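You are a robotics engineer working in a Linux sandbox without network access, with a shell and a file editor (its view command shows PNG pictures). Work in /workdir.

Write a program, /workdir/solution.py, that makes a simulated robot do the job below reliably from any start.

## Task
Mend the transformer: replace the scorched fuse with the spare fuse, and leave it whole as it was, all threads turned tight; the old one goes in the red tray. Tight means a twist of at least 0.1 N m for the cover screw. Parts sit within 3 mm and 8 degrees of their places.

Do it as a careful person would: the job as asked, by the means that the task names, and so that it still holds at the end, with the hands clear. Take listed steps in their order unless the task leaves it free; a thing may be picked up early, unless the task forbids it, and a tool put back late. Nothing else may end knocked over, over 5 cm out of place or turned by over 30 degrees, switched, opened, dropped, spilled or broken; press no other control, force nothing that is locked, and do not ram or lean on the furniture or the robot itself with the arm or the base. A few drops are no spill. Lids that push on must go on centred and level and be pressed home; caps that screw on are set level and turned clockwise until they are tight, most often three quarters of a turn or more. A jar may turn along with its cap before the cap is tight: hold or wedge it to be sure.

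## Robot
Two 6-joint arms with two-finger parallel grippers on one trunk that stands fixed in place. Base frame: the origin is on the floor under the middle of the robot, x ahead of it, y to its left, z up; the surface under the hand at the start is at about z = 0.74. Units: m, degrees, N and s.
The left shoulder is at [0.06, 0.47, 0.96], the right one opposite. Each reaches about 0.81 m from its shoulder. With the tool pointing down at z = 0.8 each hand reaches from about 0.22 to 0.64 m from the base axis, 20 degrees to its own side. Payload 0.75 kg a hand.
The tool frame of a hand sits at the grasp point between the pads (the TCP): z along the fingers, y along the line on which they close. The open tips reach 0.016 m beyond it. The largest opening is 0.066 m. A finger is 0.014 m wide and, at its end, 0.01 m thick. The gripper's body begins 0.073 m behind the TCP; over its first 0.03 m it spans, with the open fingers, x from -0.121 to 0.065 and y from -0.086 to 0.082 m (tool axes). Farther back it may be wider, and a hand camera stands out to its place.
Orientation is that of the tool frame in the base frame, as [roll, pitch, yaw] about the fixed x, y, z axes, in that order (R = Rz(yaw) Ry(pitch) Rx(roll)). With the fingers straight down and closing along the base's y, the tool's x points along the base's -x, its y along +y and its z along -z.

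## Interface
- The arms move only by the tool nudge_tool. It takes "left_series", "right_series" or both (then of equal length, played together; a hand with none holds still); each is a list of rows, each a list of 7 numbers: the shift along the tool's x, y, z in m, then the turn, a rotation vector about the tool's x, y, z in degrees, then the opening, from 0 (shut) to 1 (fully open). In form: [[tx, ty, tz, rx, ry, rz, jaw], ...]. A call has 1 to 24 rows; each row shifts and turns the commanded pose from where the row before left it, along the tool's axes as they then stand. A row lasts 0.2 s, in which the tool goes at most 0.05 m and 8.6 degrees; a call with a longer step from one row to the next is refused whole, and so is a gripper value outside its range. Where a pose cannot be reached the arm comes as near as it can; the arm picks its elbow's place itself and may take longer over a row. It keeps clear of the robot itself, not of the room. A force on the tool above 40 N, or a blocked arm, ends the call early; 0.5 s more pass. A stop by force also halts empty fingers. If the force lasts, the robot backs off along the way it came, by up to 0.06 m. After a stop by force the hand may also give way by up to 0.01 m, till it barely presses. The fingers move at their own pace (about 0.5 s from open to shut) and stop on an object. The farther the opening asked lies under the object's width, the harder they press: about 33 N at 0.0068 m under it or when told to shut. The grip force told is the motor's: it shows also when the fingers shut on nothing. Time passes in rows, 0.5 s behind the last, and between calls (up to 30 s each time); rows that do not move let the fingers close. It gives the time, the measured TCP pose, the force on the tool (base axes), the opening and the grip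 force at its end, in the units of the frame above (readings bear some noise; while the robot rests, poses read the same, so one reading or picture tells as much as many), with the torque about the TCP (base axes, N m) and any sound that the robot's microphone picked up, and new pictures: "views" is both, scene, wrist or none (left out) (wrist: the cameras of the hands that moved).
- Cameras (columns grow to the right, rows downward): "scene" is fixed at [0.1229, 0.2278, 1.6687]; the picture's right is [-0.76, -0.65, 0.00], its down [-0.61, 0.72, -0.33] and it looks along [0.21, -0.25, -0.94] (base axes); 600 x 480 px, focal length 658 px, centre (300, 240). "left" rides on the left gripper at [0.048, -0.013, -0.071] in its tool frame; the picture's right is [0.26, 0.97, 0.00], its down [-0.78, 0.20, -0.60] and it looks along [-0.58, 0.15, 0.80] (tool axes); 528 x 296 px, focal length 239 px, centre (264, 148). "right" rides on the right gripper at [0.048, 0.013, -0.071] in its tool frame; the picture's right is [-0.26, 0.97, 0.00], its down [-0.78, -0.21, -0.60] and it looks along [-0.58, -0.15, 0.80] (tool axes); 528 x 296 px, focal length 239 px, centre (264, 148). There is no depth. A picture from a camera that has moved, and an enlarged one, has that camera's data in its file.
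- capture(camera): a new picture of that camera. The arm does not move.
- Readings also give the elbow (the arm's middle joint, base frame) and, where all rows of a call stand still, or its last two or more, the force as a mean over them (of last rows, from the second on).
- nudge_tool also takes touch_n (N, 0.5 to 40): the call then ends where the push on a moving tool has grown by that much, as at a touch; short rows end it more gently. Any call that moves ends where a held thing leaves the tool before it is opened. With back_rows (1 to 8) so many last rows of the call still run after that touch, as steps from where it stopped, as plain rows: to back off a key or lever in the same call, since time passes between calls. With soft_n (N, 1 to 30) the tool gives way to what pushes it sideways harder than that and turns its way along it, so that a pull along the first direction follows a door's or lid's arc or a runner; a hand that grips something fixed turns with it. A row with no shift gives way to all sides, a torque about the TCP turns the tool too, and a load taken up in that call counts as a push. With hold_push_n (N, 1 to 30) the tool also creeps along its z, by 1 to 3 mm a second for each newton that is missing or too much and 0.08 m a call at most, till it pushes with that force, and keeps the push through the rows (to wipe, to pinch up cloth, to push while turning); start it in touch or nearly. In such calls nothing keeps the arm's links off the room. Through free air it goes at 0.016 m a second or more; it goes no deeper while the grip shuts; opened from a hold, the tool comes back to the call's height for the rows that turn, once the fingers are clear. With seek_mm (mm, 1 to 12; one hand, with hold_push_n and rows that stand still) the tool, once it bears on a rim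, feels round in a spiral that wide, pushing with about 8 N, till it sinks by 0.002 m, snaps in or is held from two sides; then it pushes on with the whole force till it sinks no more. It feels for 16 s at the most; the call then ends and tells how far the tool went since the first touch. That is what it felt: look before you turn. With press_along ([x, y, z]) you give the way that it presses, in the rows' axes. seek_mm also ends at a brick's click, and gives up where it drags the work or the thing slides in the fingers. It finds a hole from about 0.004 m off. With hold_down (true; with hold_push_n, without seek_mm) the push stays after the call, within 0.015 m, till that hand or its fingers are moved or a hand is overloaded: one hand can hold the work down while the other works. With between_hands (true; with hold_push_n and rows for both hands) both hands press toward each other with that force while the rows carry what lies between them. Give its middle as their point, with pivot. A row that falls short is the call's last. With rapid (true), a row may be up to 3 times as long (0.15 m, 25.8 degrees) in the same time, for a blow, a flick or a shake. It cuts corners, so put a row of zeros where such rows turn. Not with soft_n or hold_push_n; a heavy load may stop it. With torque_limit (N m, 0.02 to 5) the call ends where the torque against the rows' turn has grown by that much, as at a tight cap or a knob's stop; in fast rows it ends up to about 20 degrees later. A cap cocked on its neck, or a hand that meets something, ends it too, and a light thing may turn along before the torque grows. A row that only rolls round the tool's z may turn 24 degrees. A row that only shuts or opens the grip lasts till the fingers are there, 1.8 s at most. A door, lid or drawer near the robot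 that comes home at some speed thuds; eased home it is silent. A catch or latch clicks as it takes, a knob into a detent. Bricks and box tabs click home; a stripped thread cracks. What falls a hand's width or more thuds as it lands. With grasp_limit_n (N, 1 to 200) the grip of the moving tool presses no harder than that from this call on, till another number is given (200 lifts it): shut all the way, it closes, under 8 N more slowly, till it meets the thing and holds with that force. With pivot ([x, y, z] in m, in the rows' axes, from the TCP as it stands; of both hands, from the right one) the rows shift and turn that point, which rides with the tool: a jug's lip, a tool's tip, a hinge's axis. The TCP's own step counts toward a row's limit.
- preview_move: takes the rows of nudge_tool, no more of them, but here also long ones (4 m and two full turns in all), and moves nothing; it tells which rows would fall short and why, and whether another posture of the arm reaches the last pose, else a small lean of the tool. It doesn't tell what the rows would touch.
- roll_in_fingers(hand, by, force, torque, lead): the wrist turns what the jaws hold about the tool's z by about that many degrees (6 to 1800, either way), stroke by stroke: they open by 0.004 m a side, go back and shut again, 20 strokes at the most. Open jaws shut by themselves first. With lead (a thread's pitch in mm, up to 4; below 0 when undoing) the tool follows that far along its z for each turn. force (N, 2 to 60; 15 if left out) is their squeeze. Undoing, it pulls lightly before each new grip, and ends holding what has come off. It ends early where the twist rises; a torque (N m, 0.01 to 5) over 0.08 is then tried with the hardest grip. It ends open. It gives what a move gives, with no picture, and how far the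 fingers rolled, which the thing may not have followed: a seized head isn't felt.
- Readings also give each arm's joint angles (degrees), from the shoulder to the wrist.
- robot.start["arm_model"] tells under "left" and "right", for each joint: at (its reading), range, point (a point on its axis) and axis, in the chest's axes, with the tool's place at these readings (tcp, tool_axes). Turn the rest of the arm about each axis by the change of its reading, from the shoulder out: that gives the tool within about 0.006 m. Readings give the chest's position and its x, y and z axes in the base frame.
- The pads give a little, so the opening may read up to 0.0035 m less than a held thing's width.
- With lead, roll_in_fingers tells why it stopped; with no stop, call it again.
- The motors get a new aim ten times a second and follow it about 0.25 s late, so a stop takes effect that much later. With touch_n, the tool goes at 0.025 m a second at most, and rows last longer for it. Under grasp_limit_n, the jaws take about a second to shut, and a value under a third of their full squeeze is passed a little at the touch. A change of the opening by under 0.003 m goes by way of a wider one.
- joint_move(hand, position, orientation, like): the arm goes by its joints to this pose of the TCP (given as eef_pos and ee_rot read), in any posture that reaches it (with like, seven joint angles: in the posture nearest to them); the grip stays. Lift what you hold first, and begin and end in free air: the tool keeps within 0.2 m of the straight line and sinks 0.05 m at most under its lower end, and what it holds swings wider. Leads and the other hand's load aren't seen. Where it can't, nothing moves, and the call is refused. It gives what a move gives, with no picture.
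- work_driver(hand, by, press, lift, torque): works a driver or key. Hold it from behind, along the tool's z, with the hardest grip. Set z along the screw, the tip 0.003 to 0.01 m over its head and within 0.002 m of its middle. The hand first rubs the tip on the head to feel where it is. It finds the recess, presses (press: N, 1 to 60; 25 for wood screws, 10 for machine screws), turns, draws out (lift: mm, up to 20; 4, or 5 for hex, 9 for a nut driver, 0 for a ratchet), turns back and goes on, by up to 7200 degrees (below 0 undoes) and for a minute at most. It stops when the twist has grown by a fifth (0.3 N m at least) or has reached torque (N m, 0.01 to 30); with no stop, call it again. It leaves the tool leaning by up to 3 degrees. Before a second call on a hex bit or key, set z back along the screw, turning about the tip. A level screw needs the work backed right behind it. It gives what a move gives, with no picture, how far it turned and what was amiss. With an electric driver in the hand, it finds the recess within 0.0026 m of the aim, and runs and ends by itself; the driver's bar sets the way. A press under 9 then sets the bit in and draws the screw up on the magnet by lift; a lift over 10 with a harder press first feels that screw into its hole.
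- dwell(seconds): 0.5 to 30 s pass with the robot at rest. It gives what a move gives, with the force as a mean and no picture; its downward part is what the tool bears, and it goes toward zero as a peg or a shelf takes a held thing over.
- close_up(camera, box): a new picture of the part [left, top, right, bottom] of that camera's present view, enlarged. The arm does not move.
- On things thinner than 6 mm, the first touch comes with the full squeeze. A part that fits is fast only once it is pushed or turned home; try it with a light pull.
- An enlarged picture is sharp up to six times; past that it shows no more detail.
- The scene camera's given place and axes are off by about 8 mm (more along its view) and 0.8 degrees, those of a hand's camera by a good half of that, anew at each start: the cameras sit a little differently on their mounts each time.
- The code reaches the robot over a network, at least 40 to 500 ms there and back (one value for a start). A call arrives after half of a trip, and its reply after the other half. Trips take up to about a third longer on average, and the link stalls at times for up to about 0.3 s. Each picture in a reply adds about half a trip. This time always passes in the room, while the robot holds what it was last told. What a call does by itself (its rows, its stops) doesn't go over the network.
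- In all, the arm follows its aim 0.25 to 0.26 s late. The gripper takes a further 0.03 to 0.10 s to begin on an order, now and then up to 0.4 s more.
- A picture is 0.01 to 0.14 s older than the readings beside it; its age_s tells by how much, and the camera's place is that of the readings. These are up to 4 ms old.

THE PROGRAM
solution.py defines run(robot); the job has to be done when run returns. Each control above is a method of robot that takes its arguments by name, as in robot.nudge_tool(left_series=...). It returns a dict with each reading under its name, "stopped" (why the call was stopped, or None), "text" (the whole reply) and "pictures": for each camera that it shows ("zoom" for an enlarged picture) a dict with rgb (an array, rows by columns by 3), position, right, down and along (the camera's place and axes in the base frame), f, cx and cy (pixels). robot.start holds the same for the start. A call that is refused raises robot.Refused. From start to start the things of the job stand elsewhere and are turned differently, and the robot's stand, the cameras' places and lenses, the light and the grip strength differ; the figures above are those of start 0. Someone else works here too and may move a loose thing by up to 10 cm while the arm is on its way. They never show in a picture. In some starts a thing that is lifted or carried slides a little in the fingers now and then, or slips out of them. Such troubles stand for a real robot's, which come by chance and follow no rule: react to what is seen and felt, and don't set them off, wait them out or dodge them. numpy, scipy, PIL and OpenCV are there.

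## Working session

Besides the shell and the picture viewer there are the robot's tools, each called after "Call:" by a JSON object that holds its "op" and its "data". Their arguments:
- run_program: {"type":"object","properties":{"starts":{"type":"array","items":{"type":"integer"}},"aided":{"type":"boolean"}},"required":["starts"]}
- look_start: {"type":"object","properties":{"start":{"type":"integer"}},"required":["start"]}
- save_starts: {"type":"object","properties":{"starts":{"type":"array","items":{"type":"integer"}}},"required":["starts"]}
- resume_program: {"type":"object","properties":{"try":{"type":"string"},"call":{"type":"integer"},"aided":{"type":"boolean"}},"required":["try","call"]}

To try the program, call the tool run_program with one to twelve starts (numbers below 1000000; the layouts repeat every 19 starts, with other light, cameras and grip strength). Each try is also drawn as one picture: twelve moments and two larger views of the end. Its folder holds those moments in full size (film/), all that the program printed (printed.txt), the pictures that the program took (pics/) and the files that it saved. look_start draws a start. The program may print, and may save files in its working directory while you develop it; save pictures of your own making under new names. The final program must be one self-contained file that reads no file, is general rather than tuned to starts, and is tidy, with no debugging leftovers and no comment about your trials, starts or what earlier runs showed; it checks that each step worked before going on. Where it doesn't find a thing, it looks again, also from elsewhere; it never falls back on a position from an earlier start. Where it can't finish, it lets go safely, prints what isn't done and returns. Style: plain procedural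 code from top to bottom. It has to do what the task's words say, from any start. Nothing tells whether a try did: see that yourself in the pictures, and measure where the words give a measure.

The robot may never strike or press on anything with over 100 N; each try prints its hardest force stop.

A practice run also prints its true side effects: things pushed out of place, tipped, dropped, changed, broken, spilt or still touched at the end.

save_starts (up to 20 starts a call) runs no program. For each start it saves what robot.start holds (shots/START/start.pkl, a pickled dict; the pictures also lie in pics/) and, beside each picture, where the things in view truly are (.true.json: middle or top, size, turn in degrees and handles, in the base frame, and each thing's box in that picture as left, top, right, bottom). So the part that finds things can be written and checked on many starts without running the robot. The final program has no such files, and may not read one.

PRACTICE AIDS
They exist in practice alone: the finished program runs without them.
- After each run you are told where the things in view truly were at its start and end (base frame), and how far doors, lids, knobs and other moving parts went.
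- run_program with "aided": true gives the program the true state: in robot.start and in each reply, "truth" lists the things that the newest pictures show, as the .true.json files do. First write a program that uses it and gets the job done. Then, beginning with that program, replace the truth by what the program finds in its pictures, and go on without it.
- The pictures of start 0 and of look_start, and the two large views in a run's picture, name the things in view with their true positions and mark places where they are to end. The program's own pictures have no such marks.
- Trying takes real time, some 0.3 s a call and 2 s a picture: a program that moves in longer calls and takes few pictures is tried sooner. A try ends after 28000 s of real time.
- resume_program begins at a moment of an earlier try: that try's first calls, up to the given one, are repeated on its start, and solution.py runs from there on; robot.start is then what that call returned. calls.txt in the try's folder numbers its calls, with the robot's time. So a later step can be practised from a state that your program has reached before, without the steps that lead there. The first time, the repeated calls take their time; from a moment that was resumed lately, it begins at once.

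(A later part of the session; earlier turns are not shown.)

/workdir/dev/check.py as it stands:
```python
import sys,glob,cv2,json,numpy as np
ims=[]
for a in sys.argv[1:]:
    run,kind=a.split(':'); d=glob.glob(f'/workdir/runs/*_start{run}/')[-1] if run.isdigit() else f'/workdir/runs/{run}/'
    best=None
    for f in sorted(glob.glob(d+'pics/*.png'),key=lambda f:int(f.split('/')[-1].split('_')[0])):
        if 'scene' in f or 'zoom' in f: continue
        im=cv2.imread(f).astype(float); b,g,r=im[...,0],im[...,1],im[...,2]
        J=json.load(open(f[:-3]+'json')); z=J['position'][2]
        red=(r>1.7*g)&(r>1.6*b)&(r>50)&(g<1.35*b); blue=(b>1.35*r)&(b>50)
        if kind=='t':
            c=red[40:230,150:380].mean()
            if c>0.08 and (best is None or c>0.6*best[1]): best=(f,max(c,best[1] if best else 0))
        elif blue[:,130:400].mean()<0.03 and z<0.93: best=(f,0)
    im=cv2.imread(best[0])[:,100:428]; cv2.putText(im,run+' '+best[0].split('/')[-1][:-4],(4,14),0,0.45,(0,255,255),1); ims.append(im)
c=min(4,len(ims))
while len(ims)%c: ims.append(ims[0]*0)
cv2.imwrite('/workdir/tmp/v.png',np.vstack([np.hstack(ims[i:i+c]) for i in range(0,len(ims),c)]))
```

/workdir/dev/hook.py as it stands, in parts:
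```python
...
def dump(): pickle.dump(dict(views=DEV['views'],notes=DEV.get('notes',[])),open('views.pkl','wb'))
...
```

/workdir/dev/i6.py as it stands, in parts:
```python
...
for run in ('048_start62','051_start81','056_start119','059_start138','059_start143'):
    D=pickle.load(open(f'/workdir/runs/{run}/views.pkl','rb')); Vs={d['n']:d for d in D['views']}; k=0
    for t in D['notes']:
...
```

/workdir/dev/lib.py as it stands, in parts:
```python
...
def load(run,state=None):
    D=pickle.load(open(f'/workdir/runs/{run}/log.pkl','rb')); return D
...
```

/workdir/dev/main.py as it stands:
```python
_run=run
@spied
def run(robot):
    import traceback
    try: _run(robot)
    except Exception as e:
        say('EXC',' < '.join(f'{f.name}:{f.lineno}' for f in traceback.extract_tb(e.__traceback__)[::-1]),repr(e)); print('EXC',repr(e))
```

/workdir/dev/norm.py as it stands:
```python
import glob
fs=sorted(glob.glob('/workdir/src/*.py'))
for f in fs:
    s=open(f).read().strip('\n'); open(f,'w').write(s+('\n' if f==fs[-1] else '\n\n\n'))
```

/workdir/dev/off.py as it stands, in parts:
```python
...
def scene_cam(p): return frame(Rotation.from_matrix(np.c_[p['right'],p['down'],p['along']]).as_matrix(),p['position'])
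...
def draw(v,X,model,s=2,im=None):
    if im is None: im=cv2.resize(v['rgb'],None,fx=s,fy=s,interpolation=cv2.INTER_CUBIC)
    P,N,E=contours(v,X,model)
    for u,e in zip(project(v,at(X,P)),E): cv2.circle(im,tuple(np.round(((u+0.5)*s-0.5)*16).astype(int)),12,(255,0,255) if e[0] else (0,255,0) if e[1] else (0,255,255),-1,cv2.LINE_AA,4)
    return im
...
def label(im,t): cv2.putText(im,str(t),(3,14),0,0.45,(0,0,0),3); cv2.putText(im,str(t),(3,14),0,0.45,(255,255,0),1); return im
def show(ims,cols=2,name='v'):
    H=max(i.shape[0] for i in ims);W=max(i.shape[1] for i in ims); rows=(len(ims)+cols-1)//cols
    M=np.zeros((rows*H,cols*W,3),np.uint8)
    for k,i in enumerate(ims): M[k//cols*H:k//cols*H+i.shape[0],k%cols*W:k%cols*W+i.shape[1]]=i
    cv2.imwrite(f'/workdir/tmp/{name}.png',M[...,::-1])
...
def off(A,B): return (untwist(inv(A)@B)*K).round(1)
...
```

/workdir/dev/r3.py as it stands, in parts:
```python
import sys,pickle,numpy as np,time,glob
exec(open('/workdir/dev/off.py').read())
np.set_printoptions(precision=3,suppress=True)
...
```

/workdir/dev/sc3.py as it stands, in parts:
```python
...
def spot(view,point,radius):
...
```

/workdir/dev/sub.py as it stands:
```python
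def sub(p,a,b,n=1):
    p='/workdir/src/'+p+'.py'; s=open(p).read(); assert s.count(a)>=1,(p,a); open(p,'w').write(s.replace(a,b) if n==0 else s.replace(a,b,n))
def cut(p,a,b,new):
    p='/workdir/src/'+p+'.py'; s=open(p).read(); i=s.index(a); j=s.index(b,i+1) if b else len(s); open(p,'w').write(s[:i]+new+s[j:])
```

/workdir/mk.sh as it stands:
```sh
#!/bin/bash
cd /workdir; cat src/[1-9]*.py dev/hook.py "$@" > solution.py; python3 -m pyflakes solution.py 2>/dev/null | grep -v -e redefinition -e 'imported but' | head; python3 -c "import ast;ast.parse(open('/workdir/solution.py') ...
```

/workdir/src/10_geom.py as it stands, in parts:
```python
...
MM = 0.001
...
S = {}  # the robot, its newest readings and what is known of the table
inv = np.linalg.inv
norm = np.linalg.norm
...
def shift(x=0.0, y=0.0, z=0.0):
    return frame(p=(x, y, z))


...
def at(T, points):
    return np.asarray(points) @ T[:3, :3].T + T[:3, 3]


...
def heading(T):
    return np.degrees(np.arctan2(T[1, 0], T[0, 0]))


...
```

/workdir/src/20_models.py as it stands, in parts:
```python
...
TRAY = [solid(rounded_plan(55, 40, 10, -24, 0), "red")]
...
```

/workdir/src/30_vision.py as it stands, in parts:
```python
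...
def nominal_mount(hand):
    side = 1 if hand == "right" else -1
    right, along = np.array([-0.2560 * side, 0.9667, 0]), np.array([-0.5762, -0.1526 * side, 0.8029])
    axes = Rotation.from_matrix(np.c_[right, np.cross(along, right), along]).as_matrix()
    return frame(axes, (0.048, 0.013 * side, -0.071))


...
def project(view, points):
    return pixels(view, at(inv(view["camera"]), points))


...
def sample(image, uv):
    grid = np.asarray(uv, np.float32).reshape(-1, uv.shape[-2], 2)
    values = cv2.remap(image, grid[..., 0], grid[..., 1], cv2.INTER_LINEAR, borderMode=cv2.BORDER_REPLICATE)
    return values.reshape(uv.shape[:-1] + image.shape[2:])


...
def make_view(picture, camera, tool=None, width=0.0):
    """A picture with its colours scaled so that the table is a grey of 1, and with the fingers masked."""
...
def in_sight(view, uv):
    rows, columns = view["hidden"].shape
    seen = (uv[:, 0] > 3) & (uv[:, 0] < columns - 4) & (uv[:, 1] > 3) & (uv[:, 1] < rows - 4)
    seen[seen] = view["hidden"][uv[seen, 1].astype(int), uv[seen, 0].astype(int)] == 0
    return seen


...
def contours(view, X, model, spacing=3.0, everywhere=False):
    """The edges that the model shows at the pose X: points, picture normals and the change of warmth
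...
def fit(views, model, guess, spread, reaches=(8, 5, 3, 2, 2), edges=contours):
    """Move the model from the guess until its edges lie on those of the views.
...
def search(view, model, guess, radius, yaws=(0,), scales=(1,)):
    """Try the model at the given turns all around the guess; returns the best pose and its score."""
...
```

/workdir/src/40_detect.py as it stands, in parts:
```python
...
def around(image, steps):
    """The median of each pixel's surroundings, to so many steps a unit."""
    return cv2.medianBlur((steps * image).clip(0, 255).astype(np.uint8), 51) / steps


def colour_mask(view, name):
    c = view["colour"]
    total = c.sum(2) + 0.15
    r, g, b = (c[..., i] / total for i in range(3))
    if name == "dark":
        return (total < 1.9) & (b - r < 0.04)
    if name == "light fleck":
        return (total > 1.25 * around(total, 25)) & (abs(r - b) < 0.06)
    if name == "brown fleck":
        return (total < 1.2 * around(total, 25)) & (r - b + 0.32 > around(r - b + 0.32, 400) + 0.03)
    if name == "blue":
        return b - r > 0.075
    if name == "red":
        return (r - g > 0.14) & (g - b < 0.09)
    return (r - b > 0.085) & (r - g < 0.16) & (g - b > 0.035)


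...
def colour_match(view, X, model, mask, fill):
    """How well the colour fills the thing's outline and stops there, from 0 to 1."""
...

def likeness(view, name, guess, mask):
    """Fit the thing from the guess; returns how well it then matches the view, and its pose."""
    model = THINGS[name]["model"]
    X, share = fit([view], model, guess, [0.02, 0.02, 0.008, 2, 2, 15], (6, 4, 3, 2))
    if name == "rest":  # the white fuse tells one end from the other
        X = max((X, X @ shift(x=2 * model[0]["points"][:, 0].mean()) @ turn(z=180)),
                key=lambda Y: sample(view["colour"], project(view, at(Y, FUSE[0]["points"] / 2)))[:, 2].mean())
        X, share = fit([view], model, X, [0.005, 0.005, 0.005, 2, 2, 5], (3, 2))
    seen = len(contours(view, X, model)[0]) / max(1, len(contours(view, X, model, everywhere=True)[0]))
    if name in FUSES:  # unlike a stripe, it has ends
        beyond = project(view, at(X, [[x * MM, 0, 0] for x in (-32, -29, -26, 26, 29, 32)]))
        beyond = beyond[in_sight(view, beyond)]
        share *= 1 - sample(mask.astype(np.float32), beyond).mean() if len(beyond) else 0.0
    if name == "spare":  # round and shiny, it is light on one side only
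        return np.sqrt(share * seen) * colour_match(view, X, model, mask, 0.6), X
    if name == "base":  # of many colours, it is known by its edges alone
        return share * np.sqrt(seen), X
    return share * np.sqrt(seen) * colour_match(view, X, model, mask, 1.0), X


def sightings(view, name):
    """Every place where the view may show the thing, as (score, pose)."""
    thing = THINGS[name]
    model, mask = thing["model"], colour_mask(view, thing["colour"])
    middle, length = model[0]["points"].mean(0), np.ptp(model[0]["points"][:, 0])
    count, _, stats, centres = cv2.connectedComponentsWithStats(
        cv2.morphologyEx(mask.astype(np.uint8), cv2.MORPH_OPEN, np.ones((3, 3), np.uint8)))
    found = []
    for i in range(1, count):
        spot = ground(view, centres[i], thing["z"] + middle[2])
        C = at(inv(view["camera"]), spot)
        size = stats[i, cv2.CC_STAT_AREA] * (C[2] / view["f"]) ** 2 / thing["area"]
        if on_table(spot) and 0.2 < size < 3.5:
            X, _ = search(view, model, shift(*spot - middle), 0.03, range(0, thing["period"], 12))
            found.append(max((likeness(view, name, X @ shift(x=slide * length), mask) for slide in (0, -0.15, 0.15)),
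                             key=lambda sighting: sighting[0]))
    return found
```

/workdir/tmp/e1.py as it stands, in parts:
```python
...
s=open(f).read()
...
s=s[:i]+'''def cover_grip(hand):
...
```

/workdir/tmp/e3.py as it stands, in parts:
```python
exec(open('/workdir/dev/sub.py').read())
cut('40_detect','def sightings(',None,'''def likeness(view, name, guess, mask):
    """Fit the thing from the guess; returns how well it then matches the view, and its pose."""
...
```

```bash
cd /workdir; cat > dev/s1.py <<'E'
exec(open('/workdir/dev/off.py').read())
import re
data=[]
for f in sorted(glob.glob('/workdir/runs/0[5-7]*/out.txt'))[::-1]:
    run=f.split('/')[-2]; L=open(f).read().split('\n')
    rec=[int(l.split()[0]) for l in L if ' recognise spare ' in l]
    if not rec or not os.path.exists(f.replace('out.txt','views.pkl')): continue
    D=pickle.load(open(f.replace('out.txt','views.pkl'),'rb')); V={d['n']:d for d in D['views']}
    for n in rec:
        if run=='079_start250': p=np.array([.29,.008,.745])
        else:
            c=[t for t in D['notes'] if n<t['n']<=n+3 and 'X' in t and len(t['model'])==1 and t['X'][2,3]<.76]
            if not c or not any(l.startswith(f"{c[0]['n']} ") and 'locate' in l and float(l.split()[3])>.6 for l in L): continue
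            p=c[0]['X'][:3,3]
        if n in V and (run!='079_start250' or n in(206,208,255,280,282)): data.append(dict(V[n],run=run,p=p,kind='near'))
    if run=='079_start250':
        for n in V:
            if 209<n<221: data.append(dict(V[n],run=run,p=p,kind='far'))
    if len(data)>90: break
pickle.dump(data,open('/workdir/tmp/spare.pkl','wb')); print(len(data))
ims=[]
for d in data:
    v=make_view(d['picture'],d['camera'],d['tool'],d['width']); u=project(v,d['p'])
    ims.append(label(cv2.resize(cv2.getRectSubPix(np.ascontiguousarray(v['rgb']),(80,80),(float(u[0]),float(u[1]))),(112,112)),d['run'][9:]))
show(ims,12)
E
time python3 dev/s1.py
```

```text
75
real	0m24.586s
user	0m2.547s
sys	0m4.242s
```

View /workdir/tmp/v.png

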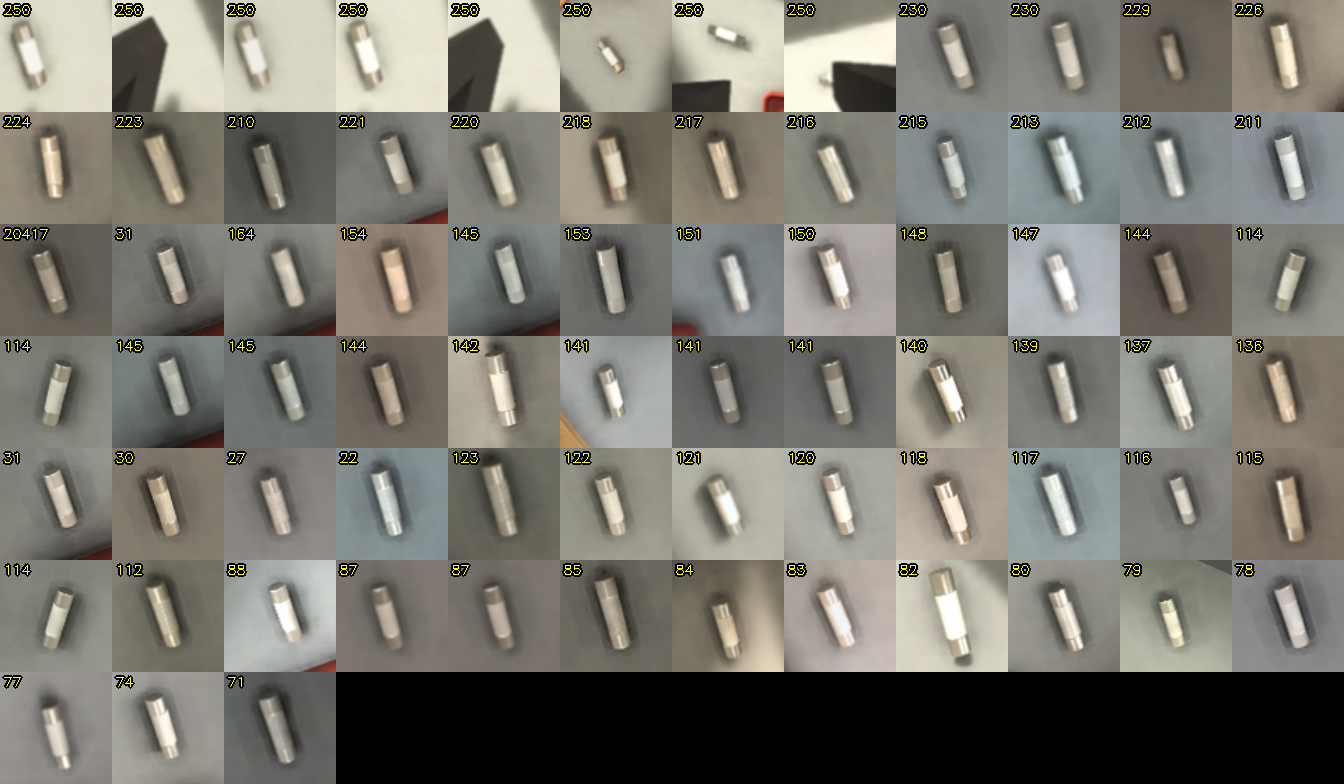

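```bash
cd /workdir; cat > dev/s2.py <<'E'
exec(open('/workdir/dev/off.py').read())
from multiprocessing import Pool
data=[d for d in pickle.load(open('/workdir/tmp/spare.pkl','rb'))]
old_mask=colour_mask
def new_mask(view,name):
    c=view['colour']; total=c.sum(2)+0.15; r,b=c[...,0]/total,c[...,2]/total
    op=cv2.morphologyEx(total,cv2.MORPH_OPEN,cv2.getStructuringElement(cv2.MORPH_ELLIPSE,(25,25)))
    return ((total>1.25*around(total,25))|((total>1.2*op)&(total>around(total,25))))&(abs(r-b)<0.06)
def plain(view,X):
    a=np.linspace(0,2*np.pi,36,endpoint=False)
    P=np.array([np.c_[(19+d)*np.cos(a),(7+d)*np.sin(a),0*a-5] for d in (10,14,18)])*MM
    uv=project(view,at(X,P.reshape(-1,3))); uv=uv[in_sight(view,uv)]
    if len(uv)<20: return 0
    L=np.log(sample(view['traits'],uv)[:,1]+0.05)
    return (abs(L-np.median(L))<0.15).mean()
def job(i):
    global colour_mask
    d=data[i]; v=make_view(d['picture'],d['camera'],d['tool'],d['width']); out=[]
    for m in (old_mask,new_mask):
        colour_mask=m; t=time.time(); ss=sightings(v,'spare')
        T=max([(s[0],plain(v,s[1])) for s in ss if norm(s[1][:2,3]-d['p'][:2])<.03]+[(0,0)])
        F=sorted([(s[0],plain(v,s[1])) for s in ss if norm(s[1][:2,3]-d['p'][:2])>=.03 and s[0]>.35],reverse=True)[:3]
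        out.append(f"{T[0]:.2f}*{T[1]:.2f} ["+' '.join(f'{a:.2f}*{b:.2f}' for a,b in F)+f"] n{len(ss)}")
    return f"{d['run'][9:]} {d['n']} {d['kind']} "+' | '.join(out)
with Pool(2) as p:
    for l in p.map(job,[i for i in range(len(data)) if i<14 or i%3==0 or data[i]['run'][9:] in('147','82','121','88','84','142')]): print(l)
E
time OMP_NUM_THREADS=1 timeout 400 python3 dev/s2.py
```

```text
250 206 near 0.00*0.00 [0.71*0.49 0.69*0.49] n11 | 0.93*0.98 [0.69*0.51 0.67*0.49] n16
250 208 near 0.00*0.00 [] n8 | 0.00*0.00 [0.36*0.53] n11
250 255 near 0.00*0.00 [0.72*0.07 0.70*0.07] n12 | 0.94*0.98 [0.72*0.05 0.70*0.07] n16
250 280 near 0.00*0.00 [0.69*0.52 0.69*0.51] n11 | 0.95*0.97 [0.69*0.52 0.69*0.49] n15
250 282 near 0.00*0.00 [] n6 | 0.00*0.00 [] n10
250 210 far 0.63*0.99 [0.64*0.47 0.57*0.28 0.52*0.11] n11 | 0.80*0.99 [0.57*0.55 0.44*0.11 0.43*0.50] n23
250 214 far 0.00*0.00 [0.58*0.24 0.43*0.90 0.41*0.47] n14 | 0.92*0.98 [0.52*0.13 0.46*0.42 0.45*0.43] n24
250 219 far 0.23*0.09 [0.48*0.88 0.44*0.36 0.37*0.28] n13 | 0.34*0.10 [0.69*0.38 0.56*0.12 0.45*0.34] n15
230 294 near 0.94*0.99 [] n3 | 0.94*0.99 [] n3
230 312 near 0.94*1.00 [] n3 | 0.94*1.00 [] n3
229 238 near 0.85*0.99 [0.40*1.00] n3 | 0.85*0.99 [0.42*1.00] n3
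226 266 near 0.86*1.00 [0.49*0.64] n12 | 0.86*1.00 [0.50*0.68] n14
224 226 near 0.80*1.00 [] n3 | 0.80*1.00 [] n5
223 214 near 0.66*0.96 [0.60*0.52 0.40*0.27] n10 | 0.63*0.96 [0.65*0.52 0.44*0.29] n11
221 279 near 0.93*0.99 [] n10 | 0.93*0.99 [] n15
217 209 near 0.71*0.84 [0.62*0.68 0.45*0.63 0.44*0.29] n8 | 0.73*0.85 [0.62*0.68 0.44*0.29 0.44*0.63] n8
213 219 near 0.79*0.99 [] n5 | 0.79*0.99 [] n6
20417 206 near 0.93*1.00 [] n7 | 0.93*1.00 [0.68*0.69 0.40*0.71 0.39*0.61] n8
154 281 near 0.92*0.99 [] n1 | 0.92*0.99 [] n1
151 231 near 0.86*1.00 [] n5 | 0.86*1.00 [] n8
147 203 near 0.92*0.98 [0.52*0.54] n7 | 0.88*0.98 [0.49*0.54] n8
114 306 near 0.87*0.97 [0.36*0.69] n9 | 0.88*0.97 [0.38*0.70] n11
144 194 near 0.90*1.00 [0.61*0.68 0.46*0.49 0.36*0.52] n9 | 0.90*1.00 [0.55*0.69 0.42*0.45] n8
142 211 near 0.64*0.49 [0.51*0.13] n5 | 0.78*0.56 [0.52*0.13] n7
141 248 near 0.94*0.99 [] n4 | 0.94*0.99 [] n5
139 282 near 0.71*0.97 [] n6 | 0.71*0.97 [] n6
31 283 near 0.90*0.81 [] n10 | 0.69*0.81 [0.48*0.89 0.48*0.89] n19
22 232 near 0.69*0.97 [0.49*0.54] n6 | 0.67*0.97 [0.48*0.54] n12
121 213 near 0.91*0.87 [0.44*0.24 0.39*0.57] n9 | 0.92*0.87 [0.44*0.24 0.41*0.57] n13
117 235 near 0.68*0.94 [0.62*0.50] n8 | 0.68*0.94 [0.63*0.50] n10
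114 226 near 0.89*0.95 [0.44*0.51] n6 | 0.88*0.97 [] n7
88 293 near 0.93*1.00 [0.47*0.17] n8 | 0.93*1.00 [] n15
87 200 near 0.89*1.00 [0.40*0.49] n7 | 0.88*1.00 [] n6
84 201 near 0.85*0.46 [0.53*0.19] n8 | 0.81*0.46 [0.50*0.38 0.40*0.19 0.40*0.19] n12
82 285 near 0.95*0.83 [0.47*0.54 0.41*0.53] n11 | 0.95*0.83 [0.40*0.53] n13
80 204 near 0.78*1.00 [] n6 | 0.76*1.00 [] n6
77 218 near 0.64*0.95 [] n9 | 0.62*0.92 [] n9
real	1m39.984s
user	3m5.132s
sys	0m0.565s
```

```bash
cd /workdir; python3 - <<'E'
import sys; sys.path.insert(0,'dev')
from sub import *
sub('40_detect','''    if name == "light fleck":
        return (total > 1.25 * around(total, 25)) & (abs(r - b) < 0.06)
''','''    if name == "light fleck":  # on a brightly lit table it stands out only from the shadow close round it
        shadow = cv2.morphologyEx(total, cv2.MORPH_OPEN, cv2.getStructuringElement(cv2.MORPH_ELLIPSE, (25, 25)))
        return (total > np.clip(1.2 * shadow, around(total, 25), 1.25 * around(total, 25))) & (abs(r - b) < 0.06)
''')
sub('40_detect','''def likeness(view''','''def plainness(view, X):
    """How much of the ground round a lying fuse is of one shade, from 0 to 1."""
    ring = [[(19 + d) * np.cos(a), (7 + d) * np.sin(a), -5] for a in np.radians(range(0, 360, 10)) for d in (10, 14, 18)]
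    uv = project(view, at(X, np.array(ring) * MM))
    light = np.log(sample(view["traits"], uv)[in_sight(view, uv), 1] + 0.05)
    return (abs(light - np.median(light)) < 0.15).mean() if len(light) > 20 else 0.0


def likeness(view''')
sub('40_detect','''        return np.sqrt(share * seen) * colour_match(view, X, model, mask, 0.6), X''','''        return np.sqrt(share * seen) * colour_match(view, X, model, mask, 0.6) * (1 + plainness(view, X)) / 2, X''')
E
cat > dev/s3.py <<'E'
exec(open('/workdir/dev/off.py').read())
import json
D=pickle.load(open('/workdir/runs/079_start250/state_fit_spare.pkl','rb')); mount=D['S']['mount']['right']
ims=[]
for n in (195,205,215,225,291):
    f=f'/workdir/runs/078_start250/pics/{n}_right'; J=json.load(open(f+'.json'))
    if n==195: print(J)
    rgb=cv2.imread(f+'.png')[...,::-1].copy()
    J=J.get('camera',J); cam=scene_cam(J); T=cam@inv(nominal_mount('right'))
    v=make_view(dict(rgb=rgb,**D['S']['lens']['right']),T@mount,T,0.0095)
    m=colour_mask(v,'red'); ss=sightings(v,'tray')
    for s,X in ss:
        X,share=fit([v],TRAY,X,[0.02,0.02,0.008,2,2,15],(2,)); print(n,s,X[:3,3],heading(X),share,colour_match(v,X,TRAY,m,1.0),len(contours(v,X,TRAY)[0])/len(contours(v,X,TRAY,everywhere=True)[0]))
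    im=cv2.resize(rgb,None,fx=1.2,fy=1.2)
    if ss: im=draw(v,max(ss,key=lambda s:s[0])[1],TRAY,1.2)
    ims+=[im,cv2.resize((m[...,None]*np.array([255,0,0])+v['hidden'][...,None]*np.array([0,0,255])).astype(np.uint8),None,fx=1.2,fy=1.2)]
show(ims[:2]+ims[-2:],2)
E
python3 dev/s3.py
```

```text
{'position': [0.3017, -0.0179, 0.9793], 'right': [-0.7249, 0.6879, 0.0358], 'down': [0.4844, 0.4721, 0.7366], 'along': [0.4898, 0.5512, -0.6755], 'f': 239.3, 'cx': 264.0, 'cy': 148.0, 'age_s': 0.033}
195 0.24479280048346275 [0.38 0.09 0.77] 96.85751250589195 0.56 0.5192244489223469 0.7846153846153846
205 0.26025153114940636 [0.38 0.09 0.77] 96.92288997903837 0.57 0.5255594318190033 0.7575757575757576
215 0.24057069190012292 [0.38 0.1  0.77] 96.96293689162286 0.5098039215686274 0.529592863553537 0.7923076923076923
225 0.26663385300240894 [0.38 0.09 0.78] 96.82874575311907 0.5784313725490197 0.5281965661640486 0.7669172932330827
291 0.4186836125508741 [0.4  0.09 0.75] 7.064078091815178 0.5913978494623656 0.8077770576798444 0.773109243697479
```

```bash
cd /workdir; python3 - <<'E'
import sys; sys.path.insert(0,'dev')
from sub import *
sub('40_detect','''            X, _ = search(view, model, shift(*spot - middle), 0.03, range(0, thing["period"], 12))
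            found.append(max((likeness(view, name, X @ shift(x=slide * length), mask) for slide in (0, -0.15, 0.15)),
                             key=lambda sighting: sighting[0]))
''','''            turns = [range(0, thing["period"], 12)]
            if name in S["place"] and norm(spot[:2] - S["place"][name][:2, 3]) < 0.06:
                turns.append([heading(S["place"][name])])
            guesses = [search(view, model, shift(*spot - middle), 0.03, yaws)[0] @ shift(x=slide * length)
                       for yaws in turns for slide in (0, -0.15, 0.15)]
            found.append(max((likeness(view, name, X, mask) for X in guesses), key=lambda sighting: sighting[0]))
''')
sub('40_detect','''            guesses = [search(view, model, shift(*spot - middle), 0.03, yaws)[0] @ shift(x=slide * length)
                       for yaws in turns for slide in (0, -0.15, 0.15)]
''','''            guesses = [search(view, model, shift(*spot - middle), 0.03, yaws)[0] for yaws in turns]
            guesses = [X @ shift(x=slide * length) for X in guesses for slide in (0, -0.15, 0.15)]
''')
E
sed -i "s/^ims=\[\]/ims=[]; S['place']=D['S']['place']/" dev/s3.py; python3 dev/s3.py; sed -n 1,12p src/10_geom.py
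```

```text
{'position': [0.3017, -0.0179, 0.9793], 'right': [-0.7249, 0.6879, 0.0358], 'down': [0.4844, 0.4721, 0.7366], 'along': [0.4898, 0.5512, -0.6755], 'f': 239.3, 'cx': 264.0, 'cy': 148.0, 'age_s': 0.033}
195 0.5663731934871791 [0.4  0.09 0.76] 7.356404166833421 0.7525773195876289 0.8408484525080042 0.8083333333333333
205 0.29021095278571096 [0.4  0.09 0.75] 7.046409097662912 0.4574468085106383 0.7331615529892381 0.788135593220339
215 0.476652914318441 [0.4  0.08 0.76] 7.118063190862074 0.6213592233009708 0.8161116552399609 0.796875
225 0.4727601743822065 [0.4  0.08 0.76] 7.240919009829585 0.6633663366336634 0.8234186746987951 0.8
291 0.4186836125508741 [0.4  0.09 0.75] 7.064078091815178 0.5913978494623656 0.8077770576798444 0.773109243697479
"""Replace the transformer's scorched fuse with the spare one and close it again."""
import cv2
import numpy as np
from scipy.spatial import ConvexHull
from scipy.spatial.transform import Rotation

TABLE = 0.74
MM = 0.001
HANDS = ("left", "right")
FUSES = ("spare", "scorched")
S = {}  # the robot, its newest readings and what is known of the table
```

View /workdir/tmp/v.png

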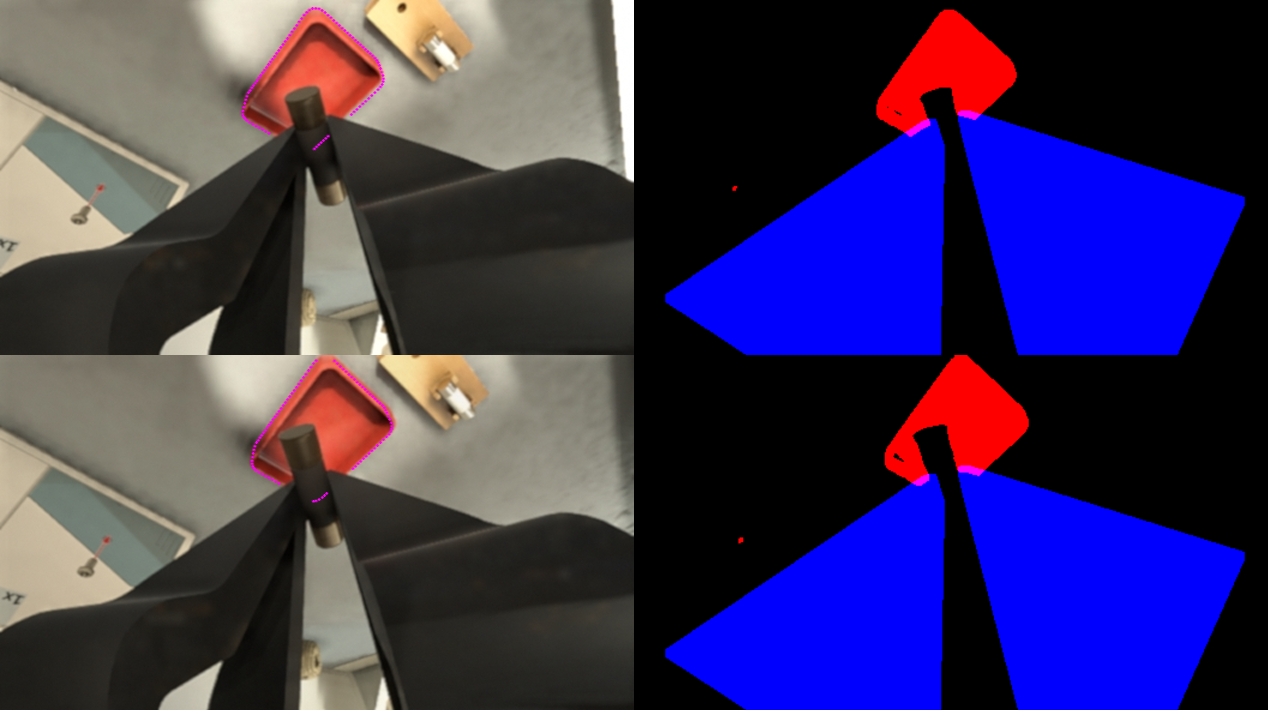

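```bash
cd /workdir; python3 dev/norm.py; ./mk.sh dev/main.py; python3 dev/check.py 247:b
```

```text
(no output)
```

View /workdir/tmp/v.png

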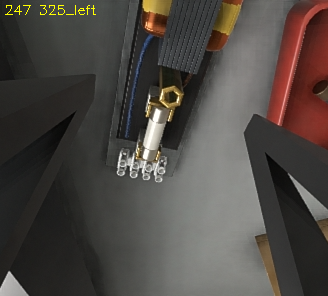

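Call:
{"op": "run_program", "data": {"starts": [250,252,253,254,255,256,257,258,259,260,261,262], "aided": true}}

```text
start 250: the program ran to its end; ended at 732 s after 431 calls; force stops 0; side effects: none; picture: runs/080_start250/film.png
truly, at the start (base frame, m): transformer base middle [0.349, -0.131, 0.768], turned -126.0 degrees; blue transformer cover middle [0.357, -0.12, 0.772], turned -126.0 degrees; spare fuse middle [0.291, 0.144, 0.764], turned -82.0 degrees; cover screw middle [0.357, -0.12, 0.796], turned -126.0 degrees; red tray top [0.392, 0.099, 0.744], turned -173.0 degrees; orange screwdriver middle [0.461, -0.312, 0.85], turned -128.0 degrees; red tray middle [0.392, 0.099, 0.752], turned -173.0 degrees; wooden fuse rest middle [0.294, 0.127, 0.751], turned -82.0 degrees; wooden tool stand middle [0.465, -0.307, 0.773], turned -122.0 degrees; transformer leaflet middle [0.66, -0.127, 0.873], turned -97.0 degrees
truly, at the end (base frame, m): transformer base middle [0.337, -0.133, 0.768], turned -132.0 degrees; blue transformer cover middle [0.347, -0.123, 0.772], turned -132.0 degrees; spare fuse middle [0.321, -0.15, 0.772], turned -132.0 degrees; cover screw middle [0.346, -0.122, 0.796], turned -43.0 degrees; scorched fuse middle [0.4, 0.095, 0.749], turned -120.0 degrees; red tray top [0.392, 0.099, 0.744], turned -173.0 degrees; orange screwdriver middle [0.461, -0.312, 0.85], turned -128.0 degrees; wooden tool stand middle [0.465, -0.307, 0.773], turned -122.0 degrees; wooden fuse rest middle [0.294, 0.127, 0.751], turned -82.0 degrees; red tray middle [0.392, 0.099, 0.752], turned -173.0 degrees; cream cord switch middle [0.47, 0.6, 0.748], turned -20.0 degrees

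start 252: the program ran to its end; ended at 731 s after 446 calls; force stops 0; side effects: none; picture: runs/080_start252/film.png
truly, at the start (base frame, m): transformer base middle [0.529, -0.142, 0.768], turned -79.0 degrees; blue transformer cover middle [0.526, -0.128, 0.772], turned -79.0 degrees; spare fuse middle [0.369, 0.029, 0.764], turned -69.0 degrees; cover screw middle [0.526, -0.128, 0.796], turned -79.0 degrees; red tray top [0.54, 0.08, 0.744], turned -90.0 degrees; orange screwdriver middle [0.43, -0.324, 0.85], turned -134.0 degrees; wooden fuse rest middle [0.376, 0.012, 0.751], turned -69.0 degrees; wooden tool stand middle [0.433, -0.32, 0.773], turned -128.0 degrees; red tray middle [0.54, 0.08, 0.752], turned -90.0 degrees
truly, at the end (base frame, m): transformer base middle [0.532, -0.144, 0.768], turned -84.0 degrees; blue transformer cover middle [0.53, -0.13, 0.772], turned -84.0 degrees; cover screw middle [0.53, -0.13, 0.796], turned -8.0 degrees; scorched fuse middle [0.54, 0.074, 0.749], turned 142.0 degrees; red tray top [0.54, 0.08, 0.744], turned -90.0 degrees; orange screwdriver middle [0.43, -0.324, 0.85], turned -134.0 degrees; wooden tool stand middle [0.433, -0.32, 0.773], turned -128.0 degrees

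start 253: the program ran to its end; ended at 905 s after 562 calls; force stops 0; side effects: none; picture: runs/080_start253/film.png
truly, at the start (base frame, m): transformer base middle [0.356, -0.281, 0.768], turned -75.0 degrees; blue transformer cover middle [0.353, -0.268, 0.772], turned -75.0 degrees; spare fuse middle [0.402, 0.047, 0.764], turned -105.0 degrees; cover screw middle [0.353, -0.268, 0.796], turned -75.0 degrees; red tray top [0.451, -0.096, 0.744], turned -19.0 degrees; orange screwdriver middle [0.506, -0.328, 0.85], turned -71.0 degrees; wooden fuse rest middle [0.398, 0.03, 0.751], turned -105.0 degrees; red tray middle [0.451, -0.096, 0.752], turned -19.0 degrees; wooden tool stand middle [0.504, -0.323, 0.773], turned -65.0 degrees
truly, at the end (base frame, m): transformer base middle [0.358, -0.274, 0.768], turned -83.0 degrees; blue transformer cover middle [0.357, -0.261, 0.772], turned -83.0 degrees; spare fuse middle [0.361, -0.297, 0.772], turned -83.0 degrees; cover screw middle [0.356, -0.261, 0.796], turned 63.0 degrees; scorched fuse middle [0.449, -0.096, 0.749], turned -137.0 degrees; red tray top [0.451, -0.096, 0.744], turned -19.0 degrees; orange screwdriver middle [0.506, -0.328, 0.85], turned -71.0 degrees; wooden tool stand middle [0.504, -0.323, 0.773], turned -65.0 degrees; brown mailer right inner wall middle [0.395, 0.581, 0.741], turned to 0.0 degrees (shut 90.0, open 0.0); brown mailer right wall top middle [0.395, 0.62, 0.741], turned to 0.0 degrees (shut 90.0, open 0.0); cream cord switch middle [0.52, 0.5, 0.748], turned -20.0 degrees; brown mailer right front ear middle [0.298, 0.672, 0.741], turned to -0.0 degrees (shut 90.0, open 0.0); red tray middle [0.451, -0.096, 0.752], turned -19.0 degrees
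truly, parts that move: brown mailer right inner wall turns from 90 (shut) to 0 (open) degrees: 0 at the start, 0 to 0 on the way, 0 at the end; brown mailer right wall top turns from 90 (shut) to 0 (open) degrees: 0 at the start, 0 to 0 on the way, 0 at the end; brown mailer right front ear turns from 90 (shut) to 0 (open) degrees: -0 at the start, -0 to -0 on the way, -0 at the end

start 254: the program ran to its end; ended at 821 s after 456 calls; force stops 0; side effects: none; picture: runs/080_start254/film.png
truly, at the start (base frame, m): transformer base middle [0.514, -0.155, 0.768], turned -154.0 degrees; blue transformer cover middle [0.526, -0.149, 0.772], turned -154.0 degrees; spare fuse middle [0.437, 0.012, 0.764], turned -83.0 degrees; cover screw middle [0.526, -0.149, 0.796], turned -154.0 degrees; scorched fuse middle [0.493, -0.165, 0.772], turned -154.0 degrees; red tray top [0.54, 0.03, 0.744], turned -90.0 degrees; orange screwdriver middle [0.41, -0.33, 0.85], turned -101.0 degrees; wooden fuse rest middle [0.44, -0.005, 0.751], turned -83.0 degrees; wooden tool stand middle [0.411, -0.325, 0.773], turned -95.0 degrees; red tray middle [0.54, 0.03, 0.752], turned -90.0 degrees
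truly, at the end (base frame, m): transformer base middle [0.503, -0.147, 0.768], turned -158.0 degrees; blue transformer cover middle [0.516, -0.142, 0.772], turned -158.0 degrees; spare fuse middle [0.482, -0.155, 0.772], turned -158.0 degrees; cover screw middle [0.516, -0.142, 0.796], turned -70.0 degrees; scorched fuse middle [0.542, 0.04, 0.749], turned -132.0 degrees; red tray top [0.54, 0.03, 0.744], turned -90.0 degrees; orange screwdriver middle [0.41, -0.33, 0.85], turned -101.0 degrees; wooden tool stand middle [0.411, -0.325, 0.773], turned -95.0 degrees

start 255: the program ran to its end; ended at 738 s after 447 calls; force stops 0; side effects: none; picture: runs/080_start255/film.png
truly, at the start (base frame, m): transformer base middle [0.295, -0.054, 0.768], turned -95.0 degrees; blue transformer cover middle [0.296, -0.04, 0.772], turned -95.0 degrees; spare fuse middle [0.425, 0.104, 0.764], turned -76.0 degrees; cover screw middle [0.296, -0.04, 0.796], turned -95.0 degrees; red tray top [0.412, -0.072, 0.744], turned 70.0 degrees; orange screwdriver middle [0.376, -0.316, 0.85], turned -84.0 degrees; wooden fuse rest middle [0.43, 0.087, 0.751], turned -76.0 degrees; wooden tool stand middle [0.375, -0.311, 0.773], turned -78.0 degrees; red tray middle [0.412, -0.072, 0.752], turned 70.0 degrees; transformer leaflet middle [0.74, -0.047, 0.873], turned -85.0 degrees
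truly, at the end (base frame, m): transformer base middle [0.294, -0.06, 0.768], turned -98.0 degrees; blue transformer cover middle [0.295, -0.047, 0.772], turned -98.0 degrees; spare fuse middle [0.29, -0.084, 0.772], turned -98.0 degrees; cover screw middle [0.296, -0.047, 0.796], turned -15.0 degrees; scorched fuse middle [0.417, -0.067, 0.749], turned -130.0 degrees; orange screwdriver middle [0.376, -0.316, 0.85], turned -84.0 degrees; wooden tool stand middle [0.375, -0.311, 0.773], turned -78.0 degrees; wooden fuse rest middle [0.428, 0.087, 0.751], turned -74.0 degrees

start 256: the program ran to its end; ended at 944 s after 531 calls; force stops 2, the hardest at 41 N; side effects: trafo rest tipped; picture: runs/080_start256/film.png
truly, at the start (base frame, m): transformer base middle [0.314, -0.186, 0.768], turned -79.0 degrees; blue transformer cover middle [0.312, -0.172, 0.772], turned -79.0 degrees; spare fuse middle [0.265, 0.098, 0.764], turned -105.0 degrees; cover screw middle [0.312, -0.172, 0.796], turned -79.0 degrees; red tray top [0.404, 0.005, 0.744], turned -35.0 degrees; orange screwdriver middle [0.291, -0.383, 0.85], turned -68.0 degrees; red tray middle [0.404, 0.005, 0.752], turned -35.0 degrees; wooden fuse rest middle [0.261, 0.08, 0.751], turned -105.0 degrees; wooden tool stand middle [0.289, -0.378, 0.773], turned -62.0 degrees; transformer leaflet middle [0.659, -0.128, 0.873], turned -82.0 degrees
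truly, at the end (base frame, m): transformer base middle [0.315, -0.189, 0.768], turned -80.0 degrees; blue transformer cover middle [0.312, -0.175, 0.772], turned -80.0 degrees; spare fuse middle [0.319, -0.211, 0.772], turned -80.0 degrees; cover screw middle [0.313, -0.175, 0.796], turned -12.0 degrees; scorched fuse middle [0.405, 0.012, 0.749], turned -124.0 degrees; red tray top [0.404, 0.005, 0.744], turned -35.0 degrees; orange screwdriver middle [0.291, -0.383, 0.85], turned -68.0 degrees; wooden tool stand middle [0.289, -0.378, 0.773], turned -62.0 degrees; wooden fuse rest middle [0.275, 0.07, 0.76], turned -126.0 degrees
fit_spare: the spare is not where it was
fit_spare: the fingers missed the spare fuse
fit_spare: the fingers missed the spare fuse

start 257: the program ran to its end; ended at 715 s after 429 calls; force stops 0; side effects: none; picture: runs/080_start257/film.png
truly, at the start (base frame, m): transformer base middle [0.283, -0.21, 0.768], turned -112.0 degrees; blue transformer cover middle [0.288, -0.197, 0.772], turned -112.0 degrees; spare fuse middle [0.244, -0.001, 0.764], turned -100.0 degrees; cover screw middle [0.288, -0.197, 0.796], turned -112.0 degrees; red tray top [0.347, -0.044, 0.744], turned -88.0 degrees; orange screwdriver middle [0.295, -0.407, 0.85], turned -113.0 degrees; wooden fuse rest middle [0.242, -0.019, 0.751], turned -100.0 degrees; red tray middle [0.347, -0.044, 0.752], turned -88.0 degrees; wooden tool stand middle [0.297, -0.402, 0.773], turned -107.0 degrees; transformer leaflet middle [0.599, -0.066, 0.873], turned -98.0 degrees
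truly, at the end (base frame, m): transformer base middle [0.278, -0.218, 0.768], turned -113.0 degrees; blue transformer cover middle [0.284, -0.205, 0.772], turned -113.0 degrees; spare fuse middle [0.268, -0.24, 0.772], turned -113.0 degrees; cover screw middle [0.283, -0.205, 0.796], turned 176.0 degrees; scorched fuse middle [0.351, -0.044, 0.749], turned -125.0 degrees; red tray top [0.347, -0.044, 0.744], turned -88.0 degrees; orange screwdriver middle [0.295, -0.407, 0.85], turned -114.0 degrees; wooden tool stand middle [0.297, -0.402, 0.773], turned -107.0 degrees; cream cord switch middle [0.42, 0.55, 0.748], turned -20.0 degrees; brown mailer right inner wall middle [0.295, 0.631, 0.741], turned to 0.0 degrees (shut 90.0, open 0.0); brown mailer right wall top middle [0.295, 0.67, 0.741], turned to 0.0 degrees (shut 90.0, open 0.0)
truly, parts that move: brown mailer right inner wall turns from 90 (shut) to 0 (open) degrees: 0 at the start, 0 to 0 on the way, 0 at the end; brown mailer right wall top turns from 90 (shut) to 0 (open) degrees: 0 at the start, 0 to 0 on the way, 0 at the end
open_transformer: the cover meets something on its way down

start 258: the program ran to its end; ended at 746 s after 442 calls; force stops 0; side effects: none; picture: runs/080_start258/film.png
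truly, at the start (base frame, m): transformer base middle [0.451, -0.101, 0.768], turned -116.0 degrees; blue transformer cover middle [0.457, -0.089, 0.772], turned -116.0 degrees; spare fuse middle [0.34, 0.084, 0.764], turned -98.0 degrees; cover screw middle [0.457, -0.089, 0.796], turned -116.0 degrees; red tray top [0.321, -0.056, 0.744], turned 91.0 degrees; orange screwdriver middle [0.464, -0.275, 0.85], turned -129.0 degrees; wooden tool stand middle [0.467, -0.271, 0.773], turned -123.0 degrees; wooden fuse rest middle [0.339, 0.066, 0.751], turned -98.0 degrees; red tray middle [0.321, -0.056, 0.752], turned 91.0 degrees
truly, at the end (base frame, m): transformer base middle [0.45, -0.092, 0.768], turned -126.0 degrees; blue transformer cover middle [0.459, -0.081, 0.772], turned -126.0 degrees; spare fuse middle [0.437, -0.11, 0.772], turned -126.0 degrees; cover screw middle [0.458, -0.08, 0.796], turned -66.0 degrees; scorched fuse middle [0.326, -0.052, 0.749], turned -120.0 degrees; red tray top [0.321, -0.056, 0.744], turned 91.0 degrees; orange screwdriver middle [0.464, -0.275, 0.85], turned -129.0 degrees; wooden tool stand middle [0.467, -0.271, 0.773], turned -123.0 degrees; wooden fuse rest middle [0.339, 0.066, 0.751], turned -98.0 degrees; red tray middle [0.321, -0.056, 0.752], turned 91.0 degrees

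start 259: the program ran to its end; ended at 925 s after 552 calls; force stops 0; side effects: none; picture: runs/080_start259/film.png
truly, at the start (base frame, m): transformer base middle [0.242, -0.225, 0.768], turned -82.0 degrees; blue transformer cover middle [0.24, -0.211, 0.772], turned -82.0 degrees; spare fuse middle [0.319, 0.141, 0.764], turned -111.0 degrees; cover screw middle [0.24, -0.211, 0.796], turned -82.0 degrees; red tray top [0.351, -0.036, 0.744], turned -117.0 degrees; orange screwdriver middle [0.404, -0.3, 0.85], turned -73.0 degrees; red tray middle [0.351, -0.036, 0.752], turned -117.0 degrees; wooden fuse rest middle [0.313, 0.124, 0.751], turned -111.0 degrees; wooden tool stand middle [0.402, -0.295, 0.773], turned -67.0 degrees; transformer leaflet middle [0.609, -0.085, 0.873], turned -93.0 degrees
truly, at the end (base frame, m): transformer base middle [0.243, -0.212, 0.768], turned -87.0 degrees; blue transformer cover middle [0.242, -0.198, 0.772], turned -87.0 degrees; spare fuse middle [0.244, -0.234, 0.772], turned 93.0 degrees; cover screw middle [0.242, -0.198, 0.796], turned 98.0 degrees; scorched fuse middle [0.352, -0.027, 0.749], turned -128.0 degrees; red tray top [0.351, -0.036, 0.744], turned -117.0 degrees; orange screwdriver middle [0.404, -0.3, 0.85], turned -73.0 degrees; wooden tool stand middle [0.402, -0.295, 0.773], turned -67.0 degrees; wooden fuse rest middle [0.315, 0.123, 0.751], turned -112.0 degrees
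fit_spare: the spare fuse is not held by its middle

start 260: the program ran to its end; ended at 664 s after 437 calls; force stops 0; side effects: none; picture: runs/080_start260/film.png
truly, at the start (base frame, m): transformer base middle [0.283, -0.315, 0.768], turned -72.0 degrees; blue transformer cover middle [0.279, -0.302, 0.772], turned -72.0 degrees; spare fuse middle [0.224, -0.074, 0.764], turned -97.0 degrees; red tray top [0.44, -0.02, 0.744], turned -90.0 degrees; orange screwdriver middle [0.445, -0.488, 0.85], turned -122.0 degrees; red tray middle [0.44, -0.02, 0.752], turned -90.0 degrees; wooden fuse rest middle [0.223, -0.092, 0.751], turned -97.0 degrees; wooden tool stand middle [0.448, -0.483, 0.773], turned -116.0 degrees; transformer leaflet middle [0.649, -0.125, 0.873], turned -77.0 degrees
truly, at the end (base frame, m): transformer base middle [0.291, -0.307, 0.768], turned -74.0 degrees; blue transformer cover middle [0.288, -0.294, 0.772], turned -74.0 degrees; spare fuse middle [0.298, -0.328, 0.772], turned -74.0 degrees; cover screw middle [0.288, -0.293, 0.796], turned 39.0 degrees; scorched fuse middle [0.444, -0.017, 0.749], turned -128.0 degrees; red tray top [0.44, -0.02, 0.744], turned -90.0 degrees; orange screwdriver middle [0.445, -0.488, 0.85], turned -122.0 degrees; wooden tool stand middle [0.448, -0.483, 0.773], turned -116.0 degrees; brown mailer right inner wall middle [0.345, 0.581, 0.741], turned to 0.0 degrees (shut 90.0, open 0.0); cream cord switch middle [0.47, 0.5, 0.748], turned -20.0 degrees; wooden fuse rest middle [0.254, -0.089, 0.751], turned -98.0 degrees; brown mailer right wall top middle [0.345, 0.62, 0.741], turned to 0.0 degrees (shut 90.0, open 0.0); brown mailer right front ear middle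 [0.248, 0.672, 0.741], turned to -0.0 degrees (shut 90.0, open 0.0); brown mailer right outer wall middle [0.345, 0.66, 0.741], turned to -0.0 degrees (shut 90.0, open 0.0)
truly, parts that move: brown mailer right inner wall turns from 90 (shut) to 0 (open) degrees: 0 at the start, 0 to 0 on the way, 0 at the end; brown mailer right wall top turns from 90 (shut) to 0 (open) degrees: 0 at the start, 0 to 0 on the way, 0 at the end; brown mailer right outer wall turns from 90 (shut) to 0 (open) degrees: -0 at the start, -0 to -0 on the way, -0 at the end; brown mailer right front ear turns from 90 (shut) to 0 (open) degrees: -0 at the start, -0 to -0 on the way, -0 at the end

start 261: the program ran to its end; ended at 751 s after 464 calls; force stops 0; side effects: none; picture: runs/080_start261/film.png
truly, at the start (base frame, m): transformer base middle [0.408, -0.093, 0.768], turned -114.0 degrees; blue transformer cover middle [0.414, -0.08, 0.772], turned -114.0 degrees; spare fuse middle [0.403, 0.129, 0.764], turned -84.0 degrees; cover screw middle [0.414, -0.08, 0.796], turned -114.0 degrees; red tray top [0.274, 0.178, 0.744], turned -1.0 degrees; orange screwdriver middle [0.43, -0.301, 0.85], turned -122.0 degrees; wooden tool stand middle [0.433, -0.296, 0.773], turned -116.0 degrees; red tray middle [0.274, 0.178, 0.752], turned -1.0 degrees; wooden fuse rest middle [0.406, 0.112, 0.751], turned -84.0 degrees; transformer leaflet middle [0.674, -0.036, 0.873], turned -109.0 degrees
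truly, at the end (base frame, m): transformer base middle [0.409, -0.093, 0.768], turned -116.0 degrees; blue transformer cover middle [0.416, -0.081, 0.772], turned -116.0 degrees; spare fuse middle [0.399, -0.115, 0.772], turned 64.0 degrees; cover screw middle [0.415, -0.081, 0.796], turned -168.0 degrees; scorched fuse middle [0.306, 0.175, 0.749], turned -178.0 degrees; red tray top [0.274, 0.178, 0.744], turned -1.0 degrees; orange screwdriver middle [0.43, -0.301, 0.85], turned -122.0 degrees; wooden tool stand middle [0.433, -0.296, 0.773], turned -116.0 degrees; red tray middle [0.274, 0.178, 0.752], turned -1.0 degrees; wooden fuse rest middle [0.405, 0.112, 0.751], turned -84.0 degrees; cream cord switch middle [0.47, 0.6, 0.748], turned -20.0 degrees

start 262: the program ran to its end; ended at 857 s after 524 calls; force stops 0; side effects: none; picture: runs/080_start262/film.png
truly, at the start (base frame, m): transformer base middle [0.338, -0.156, 0.768], turned -155.0 degrees; blue transformer cover middle [0.351, -0.15, 0.772], turned -155.0 degrees; spare fuse middle [0.23, 0.092, 0.764], turned -98.0 degrees; cover screw middle [0.351, -0.15, 0.796], turned -155.0 degrees; red tray top [0.37, -0.002, 0.744], turned 7.0 degrees; orange screwdriver middle [0.39, -0.296, 0.85], turned -127.0 degrees; wooden tool stand middle [0.393, -0.292, 0.773], turned -121.0 degrees; wooden fuse rest middle [0.228, 0.074, 0.751], turned -98.0 degrees; red tray middle [0.37, -0.002, 0.752], turned 7.0 degrees; transformer leaflet middle [0.585, -0.172, 0.873], turned -83.0 degrees
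truly, at the end (base frame, m): transformer base middle [0.335, -0.143, 0.768], turned -166.0 degrees; blue transformer cover middle [0.348, -0.139, 0.772], turned -166.0 degrees; spare fuse middle [0.314, -0.148, 0.772], turned -166.0 degrees; cover screw middle [0.349, -0.14, 0.796], turned -91.0 degrees; scorched fuse middle [0.377, 0.001, 0.749], turned -122.0 degrees; red tray top [0.37, -0.002, 0.744], turned 7.0 degrees; orange screwdriver middle [0.39, -0.296, 0.85], turned -127.0 degrees; wooden tool stand middle [0.393, -0.292, 0.773], turned -121.0 degrees; wooden fuse rest middle [0.239, 0.073, 0.751], turned -98.0 degrees; transformer leaflet middle [0.585, -0.172, 0.873], turned -83.0 degrees
truly, parts that move: brown mailer right inner wall turns from 90 (shut) to 0 (open) degrees: 0 at the start, 0 to 0 on the way, 0 at the end
```

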